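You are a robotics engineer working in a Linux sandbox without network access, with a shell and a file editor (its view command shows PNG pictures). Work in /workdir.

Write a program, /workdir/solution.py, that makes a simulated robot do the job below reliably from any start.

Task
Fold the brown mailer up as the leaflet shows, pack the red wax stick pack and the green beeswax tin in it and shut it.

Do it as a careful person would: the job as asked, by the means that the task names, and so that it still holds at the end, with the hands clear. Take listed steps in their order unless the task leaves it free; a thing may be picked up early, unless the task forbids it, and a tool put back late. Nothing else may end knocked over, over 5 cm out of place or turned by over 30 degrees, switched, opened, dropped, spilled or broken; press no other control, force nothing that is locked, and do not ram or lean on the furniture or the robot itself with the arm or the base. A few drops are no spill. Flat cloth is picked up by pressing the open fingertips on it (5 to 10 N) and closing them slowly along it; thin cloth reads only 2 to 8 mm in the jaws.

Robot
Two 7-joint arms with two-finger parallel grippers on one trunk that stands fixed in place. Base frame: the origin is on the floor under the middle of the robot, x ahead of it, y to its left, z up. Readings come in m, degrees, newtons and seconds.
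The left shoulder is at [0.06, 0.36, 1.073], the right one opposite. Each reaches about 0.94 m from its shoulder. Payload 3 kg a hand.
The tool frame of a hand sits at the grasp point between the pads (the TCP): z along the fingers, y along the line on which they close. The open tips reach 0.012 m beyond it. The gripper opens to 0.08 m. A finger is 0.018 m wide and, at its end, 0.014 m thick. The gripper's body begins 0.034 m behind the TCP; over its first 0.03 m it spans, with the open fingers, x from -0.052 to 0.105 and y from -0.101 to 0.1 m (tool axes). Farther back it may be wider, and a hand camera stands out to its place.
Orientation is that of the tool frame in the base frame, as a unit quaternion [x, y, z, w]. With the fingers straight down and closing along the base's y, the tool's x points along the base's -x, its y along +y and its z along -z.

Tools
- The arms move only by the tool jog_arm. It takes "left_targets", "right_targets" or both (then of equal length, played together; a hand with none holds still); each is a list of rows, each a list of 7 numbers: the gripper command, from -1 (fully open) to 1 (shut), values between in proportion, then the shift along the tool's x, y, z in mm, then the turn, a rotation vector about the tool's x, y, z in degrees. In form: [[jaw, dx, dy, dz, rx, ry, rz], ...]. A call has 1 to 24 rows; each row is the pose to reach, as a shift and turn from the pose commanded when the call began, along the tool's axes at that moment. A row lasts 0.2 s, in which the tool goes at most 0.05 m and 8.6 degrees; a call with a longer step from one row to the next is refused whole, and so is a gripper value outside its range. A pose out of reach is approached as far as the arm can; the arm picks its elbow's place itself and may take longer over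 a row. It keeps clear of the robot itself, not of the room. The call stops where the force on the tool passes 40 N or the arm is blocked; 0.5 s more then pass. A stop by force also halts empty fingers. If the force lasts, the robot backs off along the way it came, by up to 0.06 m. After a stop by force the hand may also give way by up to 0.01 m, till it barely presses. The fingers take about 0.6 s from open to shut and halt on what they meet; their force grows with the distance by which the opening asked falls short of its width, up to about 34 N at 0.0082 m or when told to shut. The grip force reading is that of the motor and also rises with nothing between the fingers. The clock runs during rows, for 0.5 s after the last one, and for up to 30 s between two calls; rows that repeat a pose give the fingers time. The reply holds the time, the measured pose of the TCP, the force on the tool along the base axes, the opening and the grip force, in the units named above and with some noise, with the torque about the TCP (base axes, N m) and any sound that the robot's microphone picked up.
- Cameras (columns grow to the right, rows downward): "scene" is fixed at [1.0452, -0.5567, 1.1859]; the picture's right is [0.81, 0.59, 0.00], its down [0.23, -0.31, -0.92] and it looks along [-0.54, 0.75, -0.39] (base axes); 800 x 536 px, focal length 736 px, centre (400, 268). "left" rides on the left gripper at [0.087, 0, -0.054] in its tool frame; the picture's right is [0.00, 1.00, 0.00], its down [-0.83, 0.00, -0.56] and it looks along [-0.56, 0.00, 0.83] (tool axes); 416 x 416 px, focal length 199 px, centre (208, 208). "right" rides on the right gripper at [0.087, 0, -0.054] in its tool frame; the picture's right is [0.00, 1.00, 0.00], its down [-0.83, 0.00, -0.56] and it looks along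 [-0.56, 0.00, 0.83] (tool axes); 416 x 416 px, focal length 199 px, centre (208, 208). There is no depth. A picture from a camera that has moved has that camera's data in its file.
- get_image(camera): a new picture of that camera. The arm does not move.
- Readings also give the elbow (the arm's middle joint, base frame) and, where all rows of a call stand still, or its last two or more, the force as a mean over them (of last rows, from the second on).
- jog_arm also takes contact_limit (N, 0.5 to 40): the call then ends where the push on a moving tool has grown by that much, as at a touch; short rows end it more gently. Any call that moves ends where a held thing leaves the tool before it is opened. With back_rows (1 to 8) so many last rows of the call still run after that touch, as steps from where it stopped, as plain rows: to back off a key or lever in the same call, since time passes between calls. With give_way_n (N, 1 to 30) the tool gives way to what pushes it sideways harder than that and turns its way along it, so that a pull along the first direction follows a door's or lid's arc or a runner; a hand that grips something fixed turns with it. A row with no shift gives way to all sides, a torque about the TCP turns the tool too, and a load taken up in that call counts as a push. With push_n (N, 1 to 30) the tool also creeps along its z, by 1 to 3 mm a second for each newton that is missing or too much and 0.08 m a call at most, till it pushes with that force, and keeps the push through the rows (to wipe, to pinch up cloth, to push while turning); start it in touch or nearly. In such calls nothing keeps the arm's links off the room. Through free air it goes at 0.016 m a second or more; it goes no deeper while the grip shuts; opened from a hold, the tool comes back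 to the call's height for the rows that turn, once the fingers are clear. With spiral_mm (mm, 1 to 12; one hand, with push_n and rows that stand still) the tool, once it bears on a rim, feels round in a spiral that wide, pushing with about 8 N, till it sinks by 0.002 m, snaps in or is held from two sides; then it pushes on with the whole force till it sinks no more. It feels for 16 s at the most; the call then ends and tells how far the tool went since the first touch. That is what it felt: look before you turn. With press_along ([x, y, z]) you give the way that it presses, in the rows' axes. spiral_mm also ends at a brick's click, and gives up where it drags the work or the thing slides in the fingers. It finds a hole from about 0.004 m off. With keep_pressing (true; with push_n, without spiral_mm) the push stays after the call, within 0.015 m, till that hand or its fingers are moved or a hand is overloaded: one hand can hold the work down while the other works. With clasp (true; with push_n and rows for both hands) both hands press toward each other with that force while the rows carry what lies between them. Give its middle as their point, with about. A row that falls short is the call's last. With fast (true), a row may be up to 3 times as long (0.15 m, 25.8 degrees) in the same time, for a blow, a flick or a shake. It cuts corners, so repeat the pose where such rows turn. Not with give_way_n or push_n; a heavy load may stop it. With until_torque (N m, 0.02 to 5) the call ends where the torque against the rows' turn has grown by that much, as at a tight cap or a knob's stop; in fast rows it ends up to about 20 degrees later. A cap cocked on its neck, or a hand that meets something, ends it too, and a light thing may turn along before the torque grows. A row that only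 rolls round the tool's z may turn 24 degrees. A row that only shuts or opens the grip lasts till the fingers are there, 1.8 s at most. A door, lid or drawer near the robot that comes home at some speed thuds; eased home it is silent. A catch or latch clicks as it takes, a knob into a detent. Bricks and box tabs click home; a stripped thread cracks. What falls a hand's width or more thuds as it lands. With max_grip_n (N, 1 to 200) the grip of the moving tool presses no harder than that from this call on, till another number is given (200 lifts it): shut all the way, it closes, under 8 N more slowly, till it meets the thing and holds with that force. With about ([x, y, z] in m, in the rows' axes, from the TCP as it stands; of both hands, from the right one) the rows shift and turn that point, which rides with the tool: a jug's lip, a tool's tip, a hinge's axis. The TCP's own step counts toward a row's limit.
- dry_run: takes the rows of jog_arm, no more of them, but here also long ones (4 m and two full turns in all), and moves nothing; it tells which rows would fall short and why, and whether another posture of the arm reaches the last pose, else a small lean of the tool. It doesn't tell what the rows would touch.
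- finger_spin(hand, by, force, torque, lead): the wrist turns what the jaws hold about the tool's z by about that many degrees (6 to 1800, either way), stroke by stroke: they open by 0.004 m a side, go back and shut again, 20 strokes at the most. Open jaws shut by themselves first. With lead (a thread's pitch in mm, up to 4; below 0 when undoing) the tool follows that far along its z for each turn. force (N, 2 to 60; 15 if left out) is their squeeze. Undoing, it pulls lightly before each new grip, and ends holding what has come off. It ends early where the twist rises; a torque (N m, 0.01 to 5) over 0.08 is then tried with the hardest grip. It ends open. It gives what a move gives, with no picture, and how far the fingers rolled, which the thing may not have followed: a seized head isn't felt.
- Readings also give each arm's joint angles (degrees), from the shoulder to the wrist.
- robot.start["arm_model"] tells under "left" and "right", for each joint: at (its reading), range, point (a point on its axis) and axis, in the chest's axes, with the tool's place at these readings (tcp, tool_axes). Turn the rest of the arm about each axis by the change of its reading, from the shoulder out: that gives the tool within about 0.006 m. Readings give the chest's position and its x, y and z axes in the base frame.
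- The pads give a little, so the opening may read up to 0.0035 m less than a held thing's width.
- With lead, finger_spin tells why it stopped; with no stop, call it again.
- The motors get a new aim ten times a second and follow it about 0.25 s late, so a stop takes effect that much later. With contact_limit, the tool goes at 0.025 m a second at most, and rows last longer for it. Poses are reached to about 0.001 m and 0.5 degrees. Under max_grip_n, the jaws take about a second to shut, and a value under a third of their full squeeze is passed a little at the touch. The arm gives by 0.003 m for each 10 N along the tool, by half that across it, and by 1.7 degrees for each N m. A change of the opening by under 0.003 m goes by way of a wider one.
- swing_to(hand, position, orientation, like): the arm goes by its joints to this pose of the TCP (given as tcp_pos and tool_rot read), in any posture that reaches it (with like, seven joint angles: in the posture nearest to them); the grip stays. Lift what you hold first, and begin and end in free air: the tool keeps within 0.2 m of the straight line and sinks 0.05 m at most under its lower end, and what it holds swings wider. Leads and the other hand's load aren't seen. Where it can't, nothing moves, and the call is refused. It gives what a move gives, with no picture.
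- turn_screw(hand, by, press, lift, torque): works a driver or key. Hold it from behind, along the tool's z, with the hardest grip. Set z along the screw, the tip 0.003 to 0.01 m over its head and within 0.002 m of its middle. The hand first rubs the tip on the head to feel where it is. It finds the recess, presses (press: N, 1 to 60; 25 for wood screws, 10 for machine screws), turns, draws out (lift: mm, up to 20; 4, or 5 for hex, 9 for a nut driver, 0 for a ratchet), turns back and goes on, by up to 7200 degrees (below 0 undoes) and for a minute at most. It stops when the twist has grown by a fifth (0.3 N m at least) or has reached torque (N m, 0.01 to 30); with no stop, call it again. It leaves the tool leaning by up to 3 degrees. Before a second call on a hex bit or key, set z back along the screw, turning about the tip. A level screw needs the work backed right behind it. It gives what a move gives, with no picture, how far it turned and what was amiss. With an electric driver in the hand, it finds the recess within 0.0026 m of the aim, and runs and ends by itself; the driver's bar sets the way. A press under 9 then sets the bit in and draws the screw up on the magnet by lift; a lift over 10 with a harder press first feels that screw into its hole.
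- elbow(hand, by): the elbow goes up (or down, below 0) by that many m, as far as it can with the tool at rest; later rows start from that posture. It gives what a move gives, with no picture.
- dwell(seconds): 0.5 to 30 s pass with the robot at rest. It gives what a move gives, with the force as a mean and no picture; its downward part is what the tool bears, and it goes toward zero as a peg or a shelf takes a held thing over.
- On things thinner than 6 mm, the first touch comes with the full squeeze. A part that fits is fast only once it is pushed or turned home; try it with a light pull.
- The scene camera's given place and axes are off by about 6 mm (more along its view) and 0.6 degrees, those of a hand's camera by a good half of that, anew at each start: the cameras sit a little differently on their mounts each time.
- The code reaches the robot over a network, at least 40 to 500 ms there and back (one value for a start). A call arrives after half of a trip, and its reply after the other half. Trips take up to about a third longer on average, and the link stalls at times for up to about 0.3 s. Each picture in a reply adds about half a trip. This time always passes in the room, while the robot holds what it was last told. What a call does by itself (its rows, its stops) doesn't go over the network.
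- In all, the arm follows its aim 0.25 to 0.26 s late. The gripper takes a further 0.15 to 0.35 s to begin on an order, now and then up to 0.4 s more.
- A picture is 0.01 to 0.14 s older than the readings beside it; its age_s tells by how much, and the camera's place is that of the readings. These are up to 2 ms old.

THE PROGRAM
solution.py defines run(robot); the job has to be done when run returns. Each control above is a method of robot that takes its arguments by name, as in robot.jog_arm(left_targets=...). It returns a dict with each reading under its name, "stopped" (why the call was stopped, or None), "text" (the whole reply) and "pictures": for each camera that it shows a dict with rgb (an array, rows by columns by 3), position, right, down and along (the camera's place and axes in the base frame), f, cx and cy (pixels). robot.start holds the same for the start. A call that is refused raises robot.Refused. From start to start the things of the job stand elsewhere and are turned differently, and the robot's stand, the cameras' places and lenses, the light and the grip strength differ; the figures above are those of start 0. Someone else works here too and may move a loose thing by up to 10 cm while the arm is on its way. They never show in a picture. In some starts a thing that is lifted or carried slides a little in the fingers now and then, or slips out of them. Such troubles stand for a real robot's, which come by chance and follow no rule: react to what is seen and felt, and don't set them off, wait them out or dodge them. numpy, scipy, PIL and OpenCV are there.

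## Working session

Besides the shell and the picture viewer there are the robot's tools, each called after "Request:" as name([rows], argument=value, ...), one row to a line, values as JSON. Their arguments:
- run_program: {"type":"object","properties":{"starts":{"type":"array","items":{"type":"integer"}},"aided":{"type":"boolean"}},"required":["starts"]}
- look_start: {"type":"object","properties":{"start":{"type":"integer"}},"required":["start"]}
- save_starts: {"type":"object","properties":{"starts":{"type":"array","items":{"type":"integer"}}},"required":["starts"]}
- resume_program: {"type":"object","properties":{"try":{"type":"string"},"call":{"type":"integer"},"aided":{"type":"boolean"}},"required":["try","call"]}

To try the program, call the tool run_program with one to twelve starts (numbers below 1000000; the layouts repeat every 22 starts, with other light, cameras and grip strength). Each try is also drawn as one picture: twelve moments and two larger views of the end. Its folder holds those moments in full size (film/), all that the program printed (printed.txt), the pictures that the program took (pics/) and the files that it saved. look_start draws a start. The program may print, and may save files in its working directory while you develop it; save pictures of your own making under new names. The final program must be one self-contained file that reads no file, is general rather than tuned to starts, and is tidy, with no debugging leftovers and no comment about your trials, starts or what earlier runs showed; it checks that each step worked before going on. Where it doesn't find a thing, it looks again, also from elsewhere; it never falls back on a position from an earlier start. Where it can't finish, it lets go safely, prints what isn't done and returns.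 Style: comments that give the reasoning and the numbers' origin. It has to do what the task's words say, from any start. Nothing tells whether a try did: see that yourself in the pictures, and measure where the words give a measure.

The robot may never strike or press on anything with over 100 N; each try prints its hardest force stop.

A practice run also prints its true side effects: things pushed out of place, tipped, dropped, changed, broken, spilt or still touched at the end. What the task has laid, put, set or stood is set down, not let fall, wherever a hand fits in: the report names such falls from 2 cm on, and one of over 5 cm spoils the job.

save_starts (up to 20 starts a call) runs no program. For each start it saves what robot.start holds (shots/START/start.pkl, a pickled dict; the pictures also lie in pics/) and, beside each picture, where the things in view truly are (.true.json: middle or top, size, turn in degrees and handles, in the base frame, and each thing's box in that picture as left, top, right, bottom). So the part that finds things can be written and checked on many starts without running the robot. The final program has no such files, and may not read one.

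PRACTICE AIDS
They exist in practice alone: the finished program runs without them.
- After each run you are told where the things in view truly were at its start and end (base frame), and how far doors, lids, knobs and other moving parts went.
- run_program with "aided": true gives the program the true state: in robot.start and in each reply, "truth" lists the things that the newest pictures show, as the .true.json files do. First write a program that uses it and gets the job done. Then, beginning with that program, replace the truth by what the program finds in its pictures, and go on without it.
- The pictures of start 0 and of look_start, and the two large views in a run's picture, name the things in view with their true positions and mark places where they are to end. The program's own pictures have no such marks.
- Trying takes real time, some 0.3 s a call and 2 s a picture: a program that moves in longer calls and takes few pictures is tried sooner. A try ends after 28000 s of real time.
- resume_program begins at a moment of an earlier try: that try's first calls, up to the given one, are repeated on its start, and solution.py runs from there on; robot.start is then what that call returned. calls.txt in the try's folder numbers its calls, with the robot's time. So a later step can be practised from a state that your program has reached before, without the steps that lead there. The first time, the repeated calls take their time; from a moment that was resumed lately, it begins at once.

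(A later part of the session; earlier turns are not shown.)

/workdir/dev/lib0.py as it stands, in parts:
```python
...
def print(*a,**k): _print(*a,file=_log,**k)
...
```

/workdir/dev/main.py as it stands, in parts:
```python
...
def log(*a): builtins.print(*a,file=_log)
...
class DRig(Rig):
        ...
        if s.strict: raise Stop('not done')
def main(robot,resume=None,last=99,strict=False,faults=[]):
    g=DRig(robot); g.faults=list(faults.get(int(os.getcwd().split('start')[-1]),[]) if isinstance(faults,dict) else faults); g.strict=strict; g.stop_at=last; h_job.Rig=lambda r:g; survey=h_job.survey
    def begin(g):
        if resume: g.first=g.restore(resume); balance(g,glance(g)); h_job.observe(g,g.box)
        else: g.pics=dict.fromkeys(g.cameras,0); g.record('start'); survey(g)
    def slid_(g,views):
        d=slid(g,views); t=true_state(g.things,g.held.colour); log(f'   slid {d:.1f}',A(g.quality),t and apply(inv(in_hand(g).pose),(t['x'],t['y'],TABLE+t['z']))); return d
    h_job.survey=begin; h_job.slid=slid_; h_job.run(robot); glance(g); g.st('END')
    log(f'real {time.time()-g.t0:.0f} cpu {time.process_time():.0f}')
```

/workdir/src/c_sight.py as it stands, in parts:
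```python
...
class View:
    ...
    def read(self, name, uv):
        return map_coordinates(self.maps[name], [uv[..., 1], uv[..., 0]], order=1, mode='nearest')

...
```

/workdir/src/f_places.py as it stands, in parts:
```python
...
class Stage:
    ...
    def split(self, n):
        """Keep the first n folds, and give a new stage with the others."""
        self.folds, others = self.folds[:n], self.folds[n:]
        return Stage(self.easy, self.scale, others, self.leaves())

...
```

```bash
cd /workdir; wc -l src/*; cat src/h_job.py
```

```text
      0 src/__pycache__
    151 src/a_geometry.py
    108 src/b_shapes.py
    333 src/c_sight.py
    472 src/d_robot.py
    637 src/e_steps.py
    170 src/f_places.py
    159 src/g_track.py
    483 src/h_job.py
   2513 total
from g_track import *  #DEV


# ---------------------------------------------------------------------------------------------
# The job
# ---------------------------------------------------------------------------------------------

class Moved(Amiss):
    """The thing is no longer where the step was planned for."""


def glance(g):
    views = [g.view(name) for name in g.cameras]
    g.record('glance')  #DEV
    return views


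def look_round(g, thing, expect={}):
    """Look for a thing from above, with the hands turned this way and that."""
    views = []
    for azimuth in (65, 135, 100):
        if go(g, stations(g, azimuth)):
            views += glance(g)
            if track(g, thing, views, expect, within=450):
                return
    raise Stop(f'{thing.name} is nowhere to be seen')


def observe(g, thing, expect={}):
    """Find a thing again, and see whether the others on the table are still in their places."""
    views = glance(g)
    if not track(g, thing, views, expect):
        look_round(g, thing, expect)
    for t in (g.box, *g.goods):
        if t not in (thing, g.held) and t['z'] == 0:
            track(g, t, views, sure=True)


def perform(g, thing, step, ways, avoid=(), near=(), arrived=None):
    """Do a step on a thing in the first of its ways that is ample, else in the best; gives that way.

    The step gets the thing's pose, which is corrected by a last look once the hands are there."""
    M = thing.pose
    blocks = [b for t in avoid for b in t.blocks()]

    def look_again():
        views = glance(g)
        # If it fails to show twice running, and was found in between, it is only hidden by the hands.
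        missed_before, thing.missed = thing.missed, not track(g, thing, views)
        if thing.missed and not missed_before or (gap(M, thing.pose) > A([15, 6])).any():
            raise Moved(f'{thing.name} is not where it was')
        for good in avoid:
            place = good.pose
            if good is not g.box and track(g, good, views, sure=True) and gap(place, good.pose)[0] > 15:
                raise Moved(f'{good.name} is not where it was')
        M[:] = thing.pose
        if arrived:
            arrived(views)

    def options():
        poor = []
        for way in ways:
            if len(poor) == 16:
                break
            ghost = Ghost(g, step, M, *way)
            swept = ghost.swept()
            if block_gap(g.fixed, swept) > 0 and block_gap(blocks, swept) > g.berth * (thing is g.box):
                found = plans(g, ghost, [*blocks, *near])
                option = found[0][0], [joints for margin, joints in found if margin > min(found[0][0] - 5, 8)], way
                if option[0] >= AMPLE:
                    yield option
                elif option[0] > -3:
                    poor.append(option)
        yield from sorted(poor, key=lambda o: -o[0])

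    for margin, g.postures, way in options():
        g.begin(step, M, margin, way)  #DEV
        g.arrived = look_again
        try:
            step(g, M, *way)
            return way
        except Blocked:
            continue
        finally:
            g.arrived = None
    raise Blocked(f'{thing.name} is out of reach')


def go(g, ways):
    """Take the hands to the first set of poses that is within reach and clear."""
    for poses in ways:
        ghost = Ghost(g, lambda ghost: ghost.enter(poses))
        g.postures = [joints for margin, joints in plans(g, ghost) if margin > 8]
        if g.postures and block_gap(g.fixed, ghost.swept()) > 25:
            try:
                g.enter(poses)
                return True
            except Blocked:
                continue
    return False


def retreat(g):
    """Let go of the card and draw both hands back and up out of whatever they touch."""
    for h in HANDS:
        g.cmd[h] = g.cmd[h] if max(gap(g.cmd[h], g.pose(h))) < 20 else g.pose(h)
    low = [h for h in HANDS if g.pose(h)[2, 3] < TABLE + 235]
    for h in sorted(low, key=lambda h: np.linalg.norm(g.force(h))):
        try:
            F = g.force(h)
            g.nudge(h, F / 2.5 + F / max(np.linalg.norm(F), 2) * 4, step=3)
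            if g.held is None and g.open[h] < 35 and g.width(h) > 2:
                g.move({h: g.cmd[h]}, opening=70, hold=3, max_grip_n=200)
            g.nudge(h, -25 * g.cmd[h][:3, 2], step=6)
            g.nudge(h, (0, 0, max(20, TABLE + 150 - g.cmd[h][2, 3])), step=20)
        except Amiss:
            continue


def stations(g, azimuth):
    """Pairs of poses from which both hand cameras see the table, turned outward by about azimuth."""
    centre = apply(g.box.pose, (0, 60, 0)) * (1, .5, 1)
    for back, turn in itertools.product((0, 60, 120, 180), (0, -15, 15)):
        way = {h: A([-cd(azimuth + turn), s * sd(azimuth + turn), 0]) for h, s in zip(HANDS, (1, -1))}
        yield {h: T(centre + (-back, 190 * np.sign(d[1]), 250) + (70 * d[0], 0, 0), axes(DOWN, d)) for h, d in way.items()}


def survey(g):
    """Find everything. Seen from hands that are turned differently, the flat blank also calibrates the cameras."""
    views = [g.view(name, picture) for name, picture in g.robot.start['pictures'].items()]
    locate_all(g, views)
    for azimuth in (65, 135):
        if go(g, stations(g, azimuth)):
            views += glance(g)
    locate_all(g, views)
    for thing in (g.box, *g.goods):
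        if not track(g, thing, views):
            look_round(g, thing)


def moves_to(g, here, place, shape):
    """The step that moves a mailer of this shape, and its ways. They bulge as far as it takes to swing the card past the leaflet."""
    outline = outline_balls(shape)
    bow = max((-d * g.table[:3, 1] for d in (0, 15, 30, 45, 60)),
              key=lambda bow: min(12, *(block_gap(g.fixed, carried(course(here, place, bow, t), outline)) for t in np.linspace(.1, .9, 9))))
    if shape.get('front', 0) < 40:
        turns = sorted(itertools.product((270, 180, 0, 90), repeat=2), key=lambda t: (t[0] != 270) + (t[1] != 270))
        best = 1 if wrap(yaw_of(place) - yaw_of(here)) < 0 else -1  # these corners turn it by the flaps' long edges
        return slide_blank, [(place, bow, h, t, sense) for t in turns for sense in (best, -best) for h in HANDS]
    if shape.get(('outer', -1), 0) < 80:
        return drag_by_front, [(place, bow, h, m, shape['front']) for h in HANDS[::-1] for m in (1, -1)]
    return drag_by_side, [(place, bow, h, m) for h, m in ANY_SIDE if shape.get(('outer', m), 0) >= 80]


def differs(a, b):
    return (gap(a, b) > A([14, 4])).any()


def low_ones(balls):
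    """The spheres that would touch a good on the table."""
    return balls[balls[:, 2] - balls[:, 3] < TABLE + 26]


def ground_crossed(g, here, place, shape, start=0):
    """Spheres round all that passes low over the table while the mailer is moved."""
    outline = outline_balls(shape, 3)
    if not differs(here, place):
        return low_ones(carried(here, outline))
    step, (way, *_) = moves_to(g, here, place, shape)
    balls = [carried(course(here, *way[:2], t), outline) for t in np.linspace(start, 1, 12)]
    return low_ones(np.vstack([*balls, Ghost(g, step, here, *way).swept()]))


def ground_needed(g, stage, here, shape):
    """The same for bringing the mailer to a stage and folding it there. The goods are packed before the last."""
    zones = [carried(stage.place, fold.zone(g, fold.way)[0]) for fold in stage.folds if stage is not g.stages[-1]]
    return low_ones(np.vstack([ground_crossed(g, here, stage.place, shape), *zones]))


def turns_for(good):
    """The turns about a good at which a hand can grip it."""
    return (0, 180) if good.colour == 'red' else range(0, 360, 45)


def reaches(h, p, lean=0):
    """Whether a hand gets to a place on the table: 775 from its shoulder if it points down, less a margin."""
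    return np.linalg.norm(p[..., :2] - (60, 360 if h == 'left' else -360), axis=-1) < 755 + 240 * sd(lean)


def grips(good, *places, leans=(0, LEAN)):
    """The hands, turns and leans with which a good may be gripped at all of these places."""
    for lean, h in itertools.product(leans, HANDS if places[-1][1, 3] > 0 else HANDS[::-1]):
        for turn in turns_for(good):
            outward_by = [(M[:3, :3] @ (cd(turn), sd(turn), 0))[:2] @ unit(M[:2, 3] - (60, 360 if h == 'left' else -360)) for M in places]
            if all(reaches(h, M[:3, 3], lean * k) for M, k in zip(places, outward_by)) and (not lean or min(outward_by) > 0):
                yield h, turn, lean


def rim_of(good, spacing=25):
    points = np.vstack([rim(good.outline, spacing)[0], good.outline])
    return np.c_[points, np.zeros(len(points))]


def gaps_to(balls, more=None):
    """A function that tells how far points on the table are from the spheres, seen from above, or from more."""
    plan = np.ones((600, 600), np.uint8)  # 3 mm cells, from x = -300 and y = -900 on
    for x, y, _, r in balls:
        cv2.circle(plan, (round(y / 3) + 300, round(x / 3) + 100), round(r / 3), 0, -1)
    field = 3 * np.minimum(cv2.distanceTransform(plan, cv2.DIST_L2, 5), 600)
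    return lambda p: np.minimum(map_coordinates(field, (p[..., 0] / 3 + 100, p[..., 1] / 3 + 300), order=1, mode='nearest'),
                                more(p) if more else np.inf)


def box_blocks(g, B):
    """Blocks round the mailer as it is folded now, if it stood at B."""
    return [(B @ inv(g.box.pose) @ F, half) for F, half in g.box.blocks()]


def can_fetch(g, good, M, blocks, leans=(0,)):
    """Whether a hand gets at a good that lies at M among these blocks."""
    ghosts = (Ghost(g, grip, M, good, h, turn, offset_on(good, lean), lean) for h, turn, lean in grips(good, M, leans=leans))
    return any(block_gap(g.fixed + blocks, ghost.swept()) > 3 and plans(g, ghost, blocks)[0][0] > 8 for ghost in ghosts)


def open_box(B):
    return upright_lid(B) + [(B @ T((0, 0, 32)), A([90, 53, 32]))]


def ways_aside(g, good, mate, needed, later, choosy):
    """Ways to carry a good to places off the ground needed now, those that stay free longest first."""
    yaws = good['yaw'] + np.arange(-90, 90, 15) if good.colour == 'red' else good['yaw'] + A([0, 45, -45])
    spots = apply(g.table, grid(*(np.arange(-h, h, 8) for h in TABLE_HALF)).reshape(-1, 3))
    spots = spots[np.any([reaches(h, spots, 0 if choosy else 20) & reaches(h, good.pose[:3, 3], LEAN) for h in HANDS], 0)]
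    rims = spots[:, None, None] + A([rim_of(good) @ rot_z(yaw).T for yaw in yaws])
    edge = (TABLE_HALF - np.abs(apply(inv(g.table), rims)[..., :2])).min((2, 3))
    beside = gaps_to(np.c_[apply(mate.pose, rim_of(mate)), np.full(len(rim_of(mate)), 15)])
    now, then, apart = (gaps(rims).min(2) for gaps in (needed, later, beside))
    behind = A([block_gap(g.fixed, A([*p, 45])) for p in up(np.eye(4), 40)[:3, 3] + spots])[:, None]
    merit = np.minimum(now, 20) + 4 * np.minimum(then, 14) + np.minimum(apart, 25) + 1.5 * np.minimum(edge, 30) \
        + np.minimum(behind, 40) / 2 - np.linalg.norm(spots - good.pose[:3, 3], axis=1)[:, None] / 15 - np.abs(yaws - good['yaw']) / 20
    if choosy:  # behind the standing lid it is hard to get at
        x, y, _ = apply(inv(g.stages[-1].place), spots).T
        merit -= 30 * ((np.abs(x) < 190) & (y > 40))[:, None]
    merit[(now < g.berth + 6) | (apart < 3) | (edge < 12) | (behind < 5)] = -np.inf
    for _ in range(30 if merit.size else 0):
        i, j = np.unravel_index(merit.argmax(), merit.shape)
        if merit[i, j] == -np.inf:
            break
        g.aside = f'   aside {good.colour} now {now[i, j]:.0f} then {then[i, j]:.0f} apart {apart[i, j]:.0f} edge {edge[i, j]:.0f}'  #DEV
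        there = on_table(*spots[i, :2], yaws[j])
        useless = choosy and not can_fetch(g, good, there, open_box(g.stages[-1].place))
        alike = np.abs(yaws - yaws[j]) < (100 if useless and good.colour == 'green' else 25)
        merit[np.ix_(np.linalg.norm(spots - spots[i], axis=1) < 30 + 10 * useless, alike)] = -np.inf
        if useless:
            continue
        path = np.c_[np.linspace(good.pose[:3, 3], spots[i], 20), np.full(20, np.linalg.norm(good.outline, axis=1).max())]
        # A good may slip, so it is carried low; it may also sag in the fingers, so it passes things by 25 mm.
        height = 43 if block_gap(mate.blocks(), path) < 10 else 30 if block_gap(g.box.blocks(), path) < 10 else 16
        if g.box['front'] > 10 and block_gap(g.box.blocks()[1:], path + (0, 0, 60, 0)) < 10:
            height = 88
        for way in grips(good, good.pose, there):
            yield there, good, *way, height


def move_box(g, place):
    perform(g, g.box, *moves_to(g, g.box.pose, place, g.box.shape), [t for t in g.goods if t['z'] == 0])
    g.box.put_at(place)
    observe(g, g.box)


def on_ground(g, gaps, good):
    return good['z'] == 0 and gaps(apply(good.pose, rim_of(good, 10))).min() < g.berth + 2.5


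def shift_box(g, places):
    """Move the mailer to the first of these places that it gets to as the goods lie; False if there is none."""
    here = g.box.pose
    for B in places:
        ground = gaps_to(ground_crossed(g, here, B, g.box.shape, .2))
        if not any(on_ground(g, ground, t) for t in g.goods):
            with contextlib.suppress(Blocked):
                move_box(g, B)
                return True
    return False


def places_off(g, good):
    """Places for the mailer that leave room to grip a good which now lies too near it."""
    here, outline = g.box.pose, outline_balls(g.box.shape)
    for far, way, turn in itertools.product((40, 80, 120, 160), range(0, 360, 30), (0, 20, -20)):
        B = T((far * cd(way), far * sd(way), 0)) @ here @ T(R=rot_z(turn))
        if inside_table(g, apply(B, grid((-88, 88), (-51, 51)))) > 15 and block_gap(g.fixed, carried(B, outline)) > 15 \
                and can_fetch(g, good, good.pose, box_blocks(g, B), (0, LEAN)):
            yield B


def carry_off(g, good, needed, choosy):
    """Set a good down off the ground that is needed now; if choosy, where it can be fetched for packing."""
    mate, = (t for t in g.goods if t is not good)
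    later = [ground_needed(g, b, a.place, b.shape) for a, b in zip(g.stages, g.stages[1:])]
    later = gaps_to(np.vstack([np.empty((0, 4)), *later]), needed)
    try:
        perform(g, good, set_aside, ways_aside(g, good, mate, needed, later, choosy), (mate, g.box))
    except Blocked:
        return False
    g.note(g.aside)  #DEV
    observe(g, good)
    return True


def put_aside(g, good, needed):
    mate, = (t for t in g.goods if t is not good)
    if not can_fetch(g, good, good.pose, g.box.blocks(), (0, LEAN)):
        places = places_off(g, good)
    else:
        if not can_fetch(g, good, good.pose, g.box.blocks() + mate.blocks(), (0, LEAN)):
            good, mate = mate, good
            needed = gaps_to(np.c_[mate.pose[None, :3, 3], 90], needed)
        if carry_off(g, good, needed, True) or len(g.stages) > 1 and carry_off(g, good, needed, False):
            return
        # There is no free ground in reach: some comes free behind the mailer if that goes a part of its way.
        places = [lerp(g.box.pose, g.stages[0].place, share) for share in (.8, .65, .5, .35, .2)]
        places = [B for B in places if differs(g.box.pose, B)]
    if not shift_box(g, places):
        raise Blocked(f'{good.name} is out of reach')


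def set_down(g):
    """Lower the good that is held till it meets something, and let go."""
    h = g.grasp[0]
    with contextlib.suppress(Amiss):
        g.nudge(h, (0, 0, TABLE + GRIP_HEIGHT - g.cmd[h][2, 3]), step=5, contact_limit=6)
    release(g, h, g.held.width + 10)


def recover(g, trouble, keep=False):
    """Get the hands clear after a trouble. A good that is still held is set down, unless it is to be kept."""
    print('Trouble:', trouble)
    g.note('TROUBLE', trouble)  #DEV
    if g.held:
        g.dwell(1)  # empty fingers close
        if g.width(g.grasp[0]) < g.held.width - 8:
            out_of_hand(g)
        elif not keep:
            set_down(g)
    if not isinstance(trouble, (Moved, Blocked)):
        retreat(g)
    elif isinstance(trouble, Blocked):
        go(g, [REST])


def prepare(g):
    """Bring the mailer to the place of the stage that is due, with the goods out of the way."""
    plan_places(g)
    stage = g.stages[0]
    for attempt in range(10):
        needed = gaps_to(ground_needed(g, stage, g.box.pose, g.box.shape))
        in_way = [t for t in g.goods if on_ground(g, needed, t)]
        if stage is g.stages[-1] and not in_way:
            in_way = [t for t in g.goods if t['z'] == 0 and not can_fetch(g, t, t.pose, open_box(stage.place))]
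        # A hand has to lean to reach a far good, which it can't once the lid stands in between.
        far = [t for t in g.goods if not any(reaches(h, t.pose[:3, 3]) for h in HANDS)]
        try:
            if in_way:
                put_aside(g, in_way[attempt % len(in_way)], needed)
            elif differs(g.box.pose, stage.place) and g.box['tilt'] < 10:
                move_box(g, stage.place)
            elif not any(carry_off(g, good, needed, True) for good in far):
                return
        except Amiss as trouble:
            recover(g, trouble)
            for thing in (g.box, *in_way, *far):
                observe(g, thing)
    raise Stop('there is no room to work on the mailer')


def is_made(g, fold):
    return all(g.box[k] >= a for k, a in fold.least.items()) and g.box['tilt'] + g.box['back'] >= .6 * fold.leaves.get('tilt', -90)


def check_fold(g, fold, clicked):
    """Look at what a fold has left, and tell whether that will do."""
    expect = fold.leaves
    if fold.step is roll_side:
        # Pictures can hardly tell a latched wall from one that stands half open, but the tab clicks.
        m = fold.way[1]
        if clicked:
            g.box.latch(m)
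            g.box.put_at(g.box.pose @ T((-15 * m, 0, 0)))  # the pinch has drawn the wall to the hand's middle
        expect = {} if clicked else {('outer', m): 88, ('top', m): 48, ('inner', m): 104}
    before = dict(g.box.state)
    observe(g, g.box, expect)
    if not is_made(g, fold) and fold.step is not roll_side:
        g.box.state.update({k: before.get(k, 0) for k in expect})
        look_round(g, g.box, expect)
    g.st('after', fold.name)  #DEV
    return is_made(g, fold)


def make_fold(g, fold):
    clicks, g.failures = g.clicks, 0
    for _ in range(7):
        ways = sorted(fold.ways, key=lambda way: way != fold.way)
        try:
            perform(g, g.box, fold.step, ways, [t for t in g.goods if t['z'] == 0], fold.near(g.box.pose))
            trusted = True
        except Amiss as trouble:
            recover(g, trouble)
            if isinstance(trouble, (Moved, Blocked)):
                observe(g, g.box)
                g.stages[0].place = None
                prepare(g)
                continue
            # A crease that wasn't bent right over can look nearly done, so these are simply made again.
            trusted = fold.step not in (crease_back, crease_front, fold_ear, square_walls, fold_wing, shut_lid) or g.failures > 3
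        if check_fold(g, fold, g.clicks > clicks) and trusted:
            return
        g.failures += 1
        g.not_done(fold)  #DEV
    raise Stop(f'{fold.name} would not fold')


def is_packed(g, good):
    x, y, _ = apply(inv(g.box.pose), good.pose[:3, 3])
    return abs(x) < 60 and abs(y) < 28


def pack(g, good):
    mate, = (t for t in g.goods if t is not good)
    for _ in range(7):
        try:
            if g.held is None:
                good.state['z'] = CARD * is_packed(g, good)
                observe(g, good)
                good.state['z'] = CARD * is_packed(g, good)
                if is_packed(g, good):
                    return
                hands = sorted(HANDS, key=lambda h: (h == 'left') != (good['y'] > -60))
                hands = [h for h in hands if margin_of(g, upright_lid(g.box.pose), lay_in, g.box.pose, good, h, -1, [0]) > 5]
                perform(g, good, pick_up, [(good, h, t) for h in hands for t in turns_for(good)], (mate, g.box))
            shift = [0]
            perform(g, g.box, lay_in, [(good, g.grasp[0], -1, shift)], near=upright_lid(g.box.pose),
                    arrived=lambda views: shift.insert(0, slid(g, views)))
        except Amiss as trouble:
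            recover(g, trouble, keep=True)
            observe(g, g.box)
            if g.held is None:
                observe(g, good)
                if not is_packed(g, good):
                    prepare(g)
    raise Stop(f'{good.name} could not be packed')


def do_job(g):
    survey(g)
    while g.stages:
        stage = g.stages[0]
        prepare(g)
        while stage is g.stages[-1] and g.to_pack:
            pack(g, g.to_pack[0])
            g.to_pack.pop(0)
        while stage.folds:
            if g.ends_before(stage.folds[0]): return  #DEV
            make_fold(g, stage.folds[0])
            stage.strike_off()
        g.stages.pop(0)


def run(robot):
    g = Rig(robot)
    g.stages, g.to_pack = make_stages(), list(g.goods)
    try:
        do_job(g)
        go(g, [REST])
    except Exception as trouble:  # whatever it is, the hands have to end empty and clear
        g.failed(trouble)  #DEV
        todo = [f'folding {fold.name}' for stage in g.stages for fold in stage.folds] + [f'packing {good.name}' for good in g.to_pack]
        if todo:
            print(f'Stopped: {trouble}. Not done:', ', '.join(dict.fromkeys(todo)))
        with contextlib.suppress(Amiss, robot.Refused):
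            if g.held:
                set_down(g)
            retreat(g)wc: src/__pycache__: Is a directory
```

```bash
cd /workdir/dev; python3 - <<'E'
s=open('main.py').read()
a="g=DRig(robot); g.faults=list(faults.get(int(os.getcwd().split('start')[-1]),[]) if isinstance(faults,dict) else faults);"
b="g=DRig(robot); g.faults=list(faults.get(start_no(),[]) if isinstance(faults,dict) else faults); log('cwd',os.getcwd(),g.faults);"
assert a in s
s=s.replace(a,b).replace("def main(robot","def start_no():\n    try: return int(os.getcwd().split('start')[-1].split('/')[0])\n    except Exception: return -1\ndef main(robot")
open('main.py','w').write(s)
E
grep -n "fault" ../src/*.py; cd /workdir; python3 -c "
import sys; sys.path.insert(0,'/workdir/src'); import h_job; print('ok')"; cat src/e_steps.py | sed -n 1,330p
```

```text
../src/d_robot.py:342:            least = min([r[1] for r in way], default=99)
../src/d_robot.py:424:    fault = st  #DEV
../src/e_steps.py:251:    g.fault(('ear', m, end))  #DEV
../src/e_steps.py:465:        g.fault(p)  #DEV
ok
from d_robot import *  #DEV


# ---------------------------------------------------------------------------------------------
# Hand poses at the mailer
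# ---------------------------------------------------------------------------------------------

def facing(B, p, lean=0, cam=-1, edge=0):
    """A hand that closes along X, leans toward +Y and has its camera toward cam * Y.

    p is the middle between the tips or, with edge, their edge on the side edge * Y."""
    R = axes((0, -sd(lean), -cd(lean)), (0, cam, 0))
    return B @ T(A(p, float) - R[:, 0] * 9 * edge * cam, R)


def outward(B, m, x, y, z, lean=0):
    """A hand on side m that closes along X and leans outward, its camera to the front."""
    return B @ T((m * x, y, z), axes((-m * sd(lean), 0, -cd(lean)), (0, -1, 0)))


def from_side(B, m, x, y, z, lean=62):
    """A hand that comes in low from side m and closes along Y, its camera on top."""
    return B @ T((m * x, y, z), axes((-m * sd(lean), 0, -cd(lean)), (0, 0, 1)))


def on_flap(B, m, x, y, z):
    """A hand over the side flap m that leans away from the box, to leave room for the other."""
    return facing(B @ T(R=rot_z(-90 * m)), (-m * y, x, z), 20, 1, 1)


def on_wall(hinge, out, r, a):
    """(y, z) on the outer face of a panel that lay toward out * Y, r from its crease, raised by a."""
    return hinge + out * (r * cd(a) + CARD / 2 * sd(a)), CARD / 2 + r * sd(a) - CARD / 2 * cd(a)


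def before_front(B, x, r, a, lean):
    return facing(B, (x, *on_wall(-51.5, -1, r, a)), -lean, -1, 1)


def behind_back(B, r, a, lean, cam=1):
    return facing(B, (0, *on_wall(51.5, 1, r, a)), lean, cam, -1)


# ---------------------------------------------------------------------------------------------
# Holding down and lifting a flat panel
# ---------------------------------------------------------------------------------------------

def bear_on(g, h, touching, newtons=24):
    """Come down on the card slowly enough not to jolt, and press."""
    g.move({h: up(touching, -2)}, step=1.2, hold=2)
    g.press(h, newtons)


def hold_flap(g, B, h, m):
    g.move({h: on_flap(B, m, 168, 0, CARD + 7)}, opening=64)
    bear_on(g, h, on_flap(B, m, 168, 0, CARD), 25)


def brace(g, h, way):
    """Lean the holding hand 2.6 mm (6 N) against the push to come, so that the blank can't slide."""
    g.nudge(h, 2.6 * way, step=1, hold=1)
    g.press(h, 23)


def let_go(g, h, z=100):
    g.move({h: [up(g.cmd[h], d) for d in (2, 5, 10, z)]})


def toggle(g, h, edge, way, arc, away, far=6):
    """Raise a flat panel by its end: no finger gets under it, but friction on the cut edge lifts it.

    edge: the tip against the panel's end on the table; way: along the panel toward its crease;
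    arc(d): the rising path of a tip that is aimed d beyond the end. Gives that d."""
    def at(z, back):
        return T((0, 0, z) - back * way) @ edge

    for _ in range(3):
        g.move({h: at(7, far)}, step=20)
        g.move({h: at(3, far)}, step=1.5)
        g.move({h: at(3, 5)}, step=6)
        g.settle(h, at(.7, 3.5))
        g.press(h, 11, way, 2.3, 8, travel=16)
        d = (g.cmd[h] - edge)[:3, 3] @ way + 2 if g.real else 4.5
        g.st(f'squeeze {d:.1f}')  #DEV
        g.move({h: arc(d)[:3]}, step=2)
        g.move({h: arc(d)[3:]}, step=8, hold=1)
        g.st('toggled')  #DEV
        if not g.real or np.linalg.norm(g.force(h)) > 2:  # the crease pushes back on the finger
            return d
        g.move({h: away}, step=15)
    raise Amiss('a panel would not rise')


# ---------------------------------------------------------------------------------------------
# Front and back wall. A crease rests at 0.58 of its largest bend, or up to 17 degrees below.
# P is the hand that folds and H the one that holds.
# ---------------------------------------------------------------------------------------------

def start_front(g, B, P):
    """Bend the front wall to 134, so that it rests at about 75."""
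    H, x = other(P), 45 if P == 'right' else -45

    def hold(z, y=16):
        return facing(B, (0, y, z), 20, 1, 1)

    def edge(y, z):
        return facing(B, (0, y, z), 0, -1, 1)

    def push(r, a, lean=0, x=0):
        return before_front(B, x, r, a, lean)

    g.enter({P: edge(-140, 150), H: hold(150, 60)})
    g.move({H: [hold(40), hold(9)], P: [edge(-125, 40), edge(-118, 7)]}, opening={H: 60, P: 40})
    bear_on(g, H, hold(CARD), 20)
    brace(g, H, -B[:3, 1])
    r = 60 - toggle(g, P, edge(-111.5, 0), B[:3, 1], lambda d: [push(60 - d, a) for a in (2, 5, 10, 20, 30, 38)],
                    [push(75, 40), push(75, 10)])
    # Bent to 51 it stays open by 20, enough to come at its face from below.
    g.move({P: [push(r, 45), push(r + 1, 51), push(r + 3, 51), push(62, 49), push(70, 40, 5), push(70, 15, 20, x), push(64, 11, 20, x)]}, step=12)
    g.st('let go')  #DEV
    g.move({P: [push(*p, x) for p in ((57, 13, 20), (54, 22, 20), (52, 35, 22), (50, 50, 26), (47, 65, 28))]}, step=6)
    g.move({P: [push(45, a, 28, x) for a in (80, 95, 110, 125, 134)]}, step=10, hold=6)
    g.st('134')  #DEV
    g.move({P: [push(45, a, 28, x) for a in (120, 105, 90, 75, 58)]}, step=12)
    g.move({P: [push(70, 52, 20, x), facing(B, (0, -120, 130), -10)], H: [hold(20), hold(130, 110)]})


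def start_back(g, B, P):
    """Hold the back wall down and lift the base off it by the front crease.

    Lifting the far end instead would bend the lid's crease, which is the weaker."""
    H = other(P)

    def hold(z):
        return facing(B, (0, 106, z), 28, 1, 1)

    def lift(r, a, lean):
        return facing(B, (0, *on_wall(51.5, -1, r, a)), -lean, 1, 1)

    g.enter({P: facing(B, (0, -120, 150), 0, 1), H: hold(130)})
    g.move({H: [hold(40), hold(9)], P: [facing(B, (0, -100, z), 0, 1, 1) for z in (70, 10)]}, opening={H: 60, P: 40})
    bear_on(g, H, hold(CARD), 20)
    brace(g, H, -B[:3, 1])
    r = 104.5 - toggle(g, P, facing(B, (0, -53, 0), 0, 1, 1), B[:3, 1],
                       lambda d: [lift(104.5 - d, a, 0) for a in (1.5, 3, 6, 12, 20)] + [lift(104.5 - d, 30, 4)],
                       [lift(150, 25, 0), lift(152, 4, 0)], far=46)
    g.move({P: [lift(r + d, a, lean) for d, a, lean in ((0, 40, 8), (0, 50, 12), (1, 60, 16), (1, 68, 18), (1, 78, 20))]}, step=10)
    g.dwell(4)
    g.st('78')  #DEV
    g.move({P: [lift(r + 3, 60, 20), lift(r + 5, 45, 20), lift(125, 38, 15)]}, step=12)
    g.move({H: [hold(15), facing(B, (0, 160, 90), 15, 1, 1), facing(B, (0, 170, 220), 0, 1, 1)],
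            P: [lift(160, 38, 10), facing(B, (0, -120, 170), 0, 1), facing(B, (0, -120, 220), 0, 1)]}, step=25)


def on_raised_flap(B, m, a, z=0):
    """The holding hand on side flap m while the base is raised by a about the back crease."""
    y, height = on_wall(51.5, -1, 87, a)
    return on_flap(B, m, 185, y + 42, height + CARD + z)


def raise_back(g, B, P, m, cam):
    """Press the base flat again, which raises the lid's end, and push that over to 126."""
    H = other(P)

    def at_tuck(a, lean, out=0):
        # The finger's face, 22 mm above its tip, meets the end of the tuck flap, 214.5 from the crease.
        return facing(B, (0, 51.5 + 214.5 * cd(a) + out - 22 * sd(lean), 214.5 * sd(a) - 22 * cd(lean)), lean, cam, -1)

    g.enter({H: on_raised_flap(B, m, 50, 140), P: facing(B, (0, 200, 240), 0, cam)})
    g.move({H: on_raised_flap(B, m, 50, 10), P: g.cmd[P]}, opening={H: 56, P: 0})
    g.move({H: [on_raised_flap(B, m, a) for a in (45, 35, 25, 15, 5)]}, step=8)
    bear_on(g, H, on_raised_flap(B, m, 0))
    g.st('side')  #DEV
    g.move({P: [up(at_tuck(33, 5, 24), 60), at_tuck(33, 10, 20)]}, step=30)
    g.move({P: [at_tuck(*p) for p in ((35, 24), (45, 25), (55, 25), (65, 20), (78, 15), (90, 12))]
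            + [behind_back(B, 190, *p, cam) for p in ((102, 8), (115, 2), (133, -4))]}, step=18)
    g.dwell(3)
    g.st('126')  #DEV
    g.move({P: [behind_back(B, 195, *p, cam) for p in ((110, 6), (92, 16), (75, 25), (58, 30))] + [facing(B, (0, 205, 235), 0, cam)]}, step=30)
    let_go(g, H)


def crease_back(g, B, P, m):
    """Press the back wall over to about 149, so that it rests at 87."""
    H = other(P)
    g.enter({P: facing(B, (0, 205, 235), 0, 1), H: on_raised_flap(B, m, 0, 100)})
    g.move({H: on_raised_flap(B, m, 0, 7), P: g.cmd[P]}, opening={H: 56, P: 0})
    bear_on(g, H, on_raised_flap(B, m, 0))
    g.move({P: [facing(B, (0, y, z), lean, 1) for y, z, lean in ((207, 125, 0), (170, 82, 24), (125, 47, 45))]}, step=25)
    g.move({P: [behind_back(B, 50, *p) for p in ((80, 45), (95, 36), (110, 25), (128, 18))]}, step=10)
    g.move({P: behind_back(B, 50, 141, 12)}, step=3, hold=1)
    g.press(P, 16, B[:3, :3] @ (0, -sd(146), cd(146)), 2, 4, 1.5, travel=20)
    g.dwell(5)
    g.st('152')  #DEV
    g.move({P: [behind_back(B, 50, *p) for p in ((140, 14), (130, 18), (110, 28), (90, 40), (75, 45))]}, step=8, hold=2)
    g.move({P: [facing(B, (0, y, z), lean, 1) for y, z, lean in ((120, 80, 35), (150, 160, 15), (150, 270, 0))]})
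    let_go(g, H)


def crease_front(g, B, P, m):
    """Press the front wall over to about 149, so that it rests at 87."""
    def push(r, a, lean=28):
        return before_front(B, m * 20, r, a, lean)

    g.enter({P: facing(B, (m * 20, -140, 130), 0, -1, 1), other(P): on_flap(B, -m, 168, 0, 130)})
    hold_flap(g, B, other(P), -m)
    g.move({P: [push(85, 30, 20), push(52, 35, 24)] + [push(45, a) for a in (50, 65, 80, 95, 110, 128)]}, step=12, opening=40)
    g.move({P: push(45, 141)}, step=3, hold=1)
    g.press(P, 17, B[:3, :3] @ (0, sd(146), cd(146)), 2, 4, 1.5, travel=20)
    g.dwell(5)
    g.st('152')  #DEV
    g.move({P: [push(45, a) for a in (140, 130, 115, 100, 85, 66)]}, step=8)
    g.move({P: facing(B, (m * 60, -120, 110), -10)})
    let_go(g, other(P))


# ---------------------------------------------------------------------------------------------
# Ears and side walls
# ---------------------------------------------------------------------------------------------

def one_finger(B, m, end, p, lean, yaw):
    """The open hand on side m, turned by yaw from closing along X; p is the tip that works at this end."""
    R = rot_z(m * yaw) @ axes((0, sd(lean), -cd(lean)), (0, -1, 0))
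    return B @ T((A(p, float) + 47 * end * A([cd(yaw), sd(yaw), 0])) * (m, 1, 1), R)


def on_ear(B, m, end, a, lift=0):
    """A fingertip on the outer face of the front (end = -1) or back ear, folded by a.

    It stays low: a higher push would tip the wall and dig the ear's corner into the flap. It rises
    by 3 + lift before 96, where that corner crosses the slot in the base."""
    if end > 0:
        r, z, lean, yaw = np.interp(a, (55, 100, 140), (46, 41, 38)), 18, 28, np.clip(85 - 1.1 * a, 0, 85)
    else:
        r, z, lean, yaw = np.interp(a, (55, 100, 140), (44, 38, 36)), 19, np.interp(a, (100, 160), (28, 5)), 90
    n, z = A([sd(a), end * cd(a)]), z + np.interp(a, (65, 100), (-1 - lift / 2, 2 + lift / 2))
    depth = CARD / 2 + 7 * abs(n @ (cd(yaw), sd(yaw))) + 9 * cd(lean) * abs(n @ (-sd(yaw), cd(yaw)))
    return one_finger(B, m, end, (*((85, end * 51.5) + r * A([cd(a), -end * sd(a)]) + n * depth), z), lean, yaw)


def fold_ear(g, B, P, m, end):
    """Sweep an ear in to 165."""
    way_in = (180, 90, 125, 18), (165, 100, 70, 24), (145, 108, 30, 28), (125, 106, 19, 28)
    way_in = [one_finger(B, m, end, (x, end * y, z), lean, 88) for x, y, z, lean in way_in]
    g.enter({P: way_in[0], other(P): on_flap(B, -m, 168, 0, 130)})
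    hold_flap(g, B, other(P), -m)
    g.move({P: way_in[1:]}, opening=80, step=30)
    lift = 5 * min(g.failures, 2)  # if its corner has caught, the ear is drawn up more
    g.move({P: [on_ear(B, m, end, a, lift) for a in range(-10, 81, 15)]}, step=10)
    g.st('80')  #DEV
    g.fault(('ear', m, end))  #DEV
    g.move({P: [on_ear(B, m, end, a, lift * (a < 115)) for a in (*range(95, 160, 15), 165)]}, step=6, contact_limit=8 + lift / 2)
    g.dwell(2)
    g.st('165')  #DEV
    g.move({P: [on_ear(B, m, end, a) for a in (150, 135, 120, 105, 90)]}, step=8)
    g.move({P: [one_finger(B, m, end, p, lean, 45 - 45 * end) for p, lean in (((125, end * 12, 30), 28), ((175, -20, 95), 15))]}, step=25)
    let_go(g, other(P))


def square_walls(g, B, P, m):
    """Push both walls up to 87. The side walls latch only between them if they don't lean inward."""
    def at_lid(y, z):
        return facing(B, (m * 25, y, z), -8, -1, -1)

    g.enter({P: facing(B, (m * 60, -95, 110), -15), other(P): on_flap(B, -m, 168, 0, 130)})
    hold_flap(g, B, other(P), -m)
    g.move({P: before_front(B, m * 35, 50, 62, 15)}, opening=40)
    g.move({P: [before_front(B, m * 35, r, a, 15) for r, a in ((48, 80), (46, 87))]}, step=3, hold=2)
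    g.st('front up')  #DEV
    g.move({P: before_front(B, m * 35, 46, 78, 15)}, step=3)
    g.move({P: [facing(B, (m * 35, -80, 90), -15), facing(B, (m * 25, -20, 240), -8), at_lid(135, 240), at_lid(135, 185)]})
    g.move({P: [at_lid(85, 195), at_lid(56, 195)]}, step=8, hold=2)
    g.st('back up')  #DEV
    g.move({P: at_lid(80, 195)}, step=6)
    g.move({P: at_lid(85, 245)})
    let_go(g, other(P))


ROLLING = 44  # opening of the hand that rolls a side wall over


def astride(B, m, z, lean):
    """The outer finger's inner corner on the upright outer wall, at height z."""
    return outward(B, m, 91 - ROLLING / 2 * cd(lean), -22, z + ROLLING / 2 * sd(lean), lean)


def lift_by_inner_wall(g, B, h, m):
    """If the inner wall has stood up and left the outer one flat, pinch it and draw that up to 75."""
    x = m * apply(inv(g.box.pose) @ g.box.slabs()['inner', m][0], (0, 42, 0))[0]
    g.move({h: [outward(B, m, x, -22, z) for z in (110, 70)]}, opening=ROLLING)
    g.move({h: outward(B, m, x, -22, 36)}, step=8)
    g.move({h: outward(B, m, 156, -22, 36)}, step=4)
    g.move({h: g.cmd[h]}, opening=0, max_grip_n=15)
    g.st('pinched')  #DEV
    g.move({h: [outward(B, m, 88.3 + 67.8 * cd(a), -22, 36 + 67.8 * sd(a)) for a in range(15, 76, 15)]}, step=6, hold=4)
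    g.st('lifted')  #DEV
    g.move({h: g.cmd[h]}, opening=ROLLING, max_grip_n=200)
    g.move({h: outward(B, m, 125, -22, 135)}, step=10)
    g.st('freed')  #DEV


def roll_side(g, B, P, m, second):
    """Raise a side flap, roll its inner wall over the ears and press it into its slot.

    The other hand holds the far flap or, for the second side, the finished wall."""
    H, rise = other(P), 3 if second else 13  # the first side lifts the box a little as it rolls

    def tip(x, z, lean=0):
        # The inner finger's edge at (x, z).
        return outward(B, m, x + (ROLLING / 2 + 14) * cd(lean), -22, z - (ROLLING / 2 + 14) * sd(lean), lean)

    def arc(d, angles=(2, 5, 10, 20, 32, 45)):
        # The 6.7 mm strip turns about half as far as the inner wall.
        return [tip(149.4 + 6.7 * cd(a / 2) + (57.9 - d) * cd(a) + .8 * sd(a), 1.5 + 6.7 * sd(a / 2) + (57.9 - d) * sd(a) - .8 * cd(a))
                for a in angles]

    def on_top(z):
        return outward(B, -m, 85 + 47, -22, z)

    g.enter({P: tip(220, 140), H: on_top(130) if second else on_flap(B, -m, 168, 0, 130)})
    if second:
        g.move({H: on_top(71)}, opening=80, step=20)
        bear_on(g, H, on_top(64.5), 25)
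    else:
        hold_flap(g, B, H, -m)
    raised = g.box['top', m] + g.box['inner', m] if g.real else 0
    slack = raised > 62  # an earlier attempt has taken the spring out of the inner wall
    if g.real and g.box['outer', m] > 25:
        # The wall is half rolled already: come down outside it and push it up.
        g.move({P: [T(x * m * B[:3, 0]) @ astride(B, m, z, 30) for x, z in ((85, 95), (70, 50), (45, 44), (0, 42))]}, opening=ROLLING, step=8)
```

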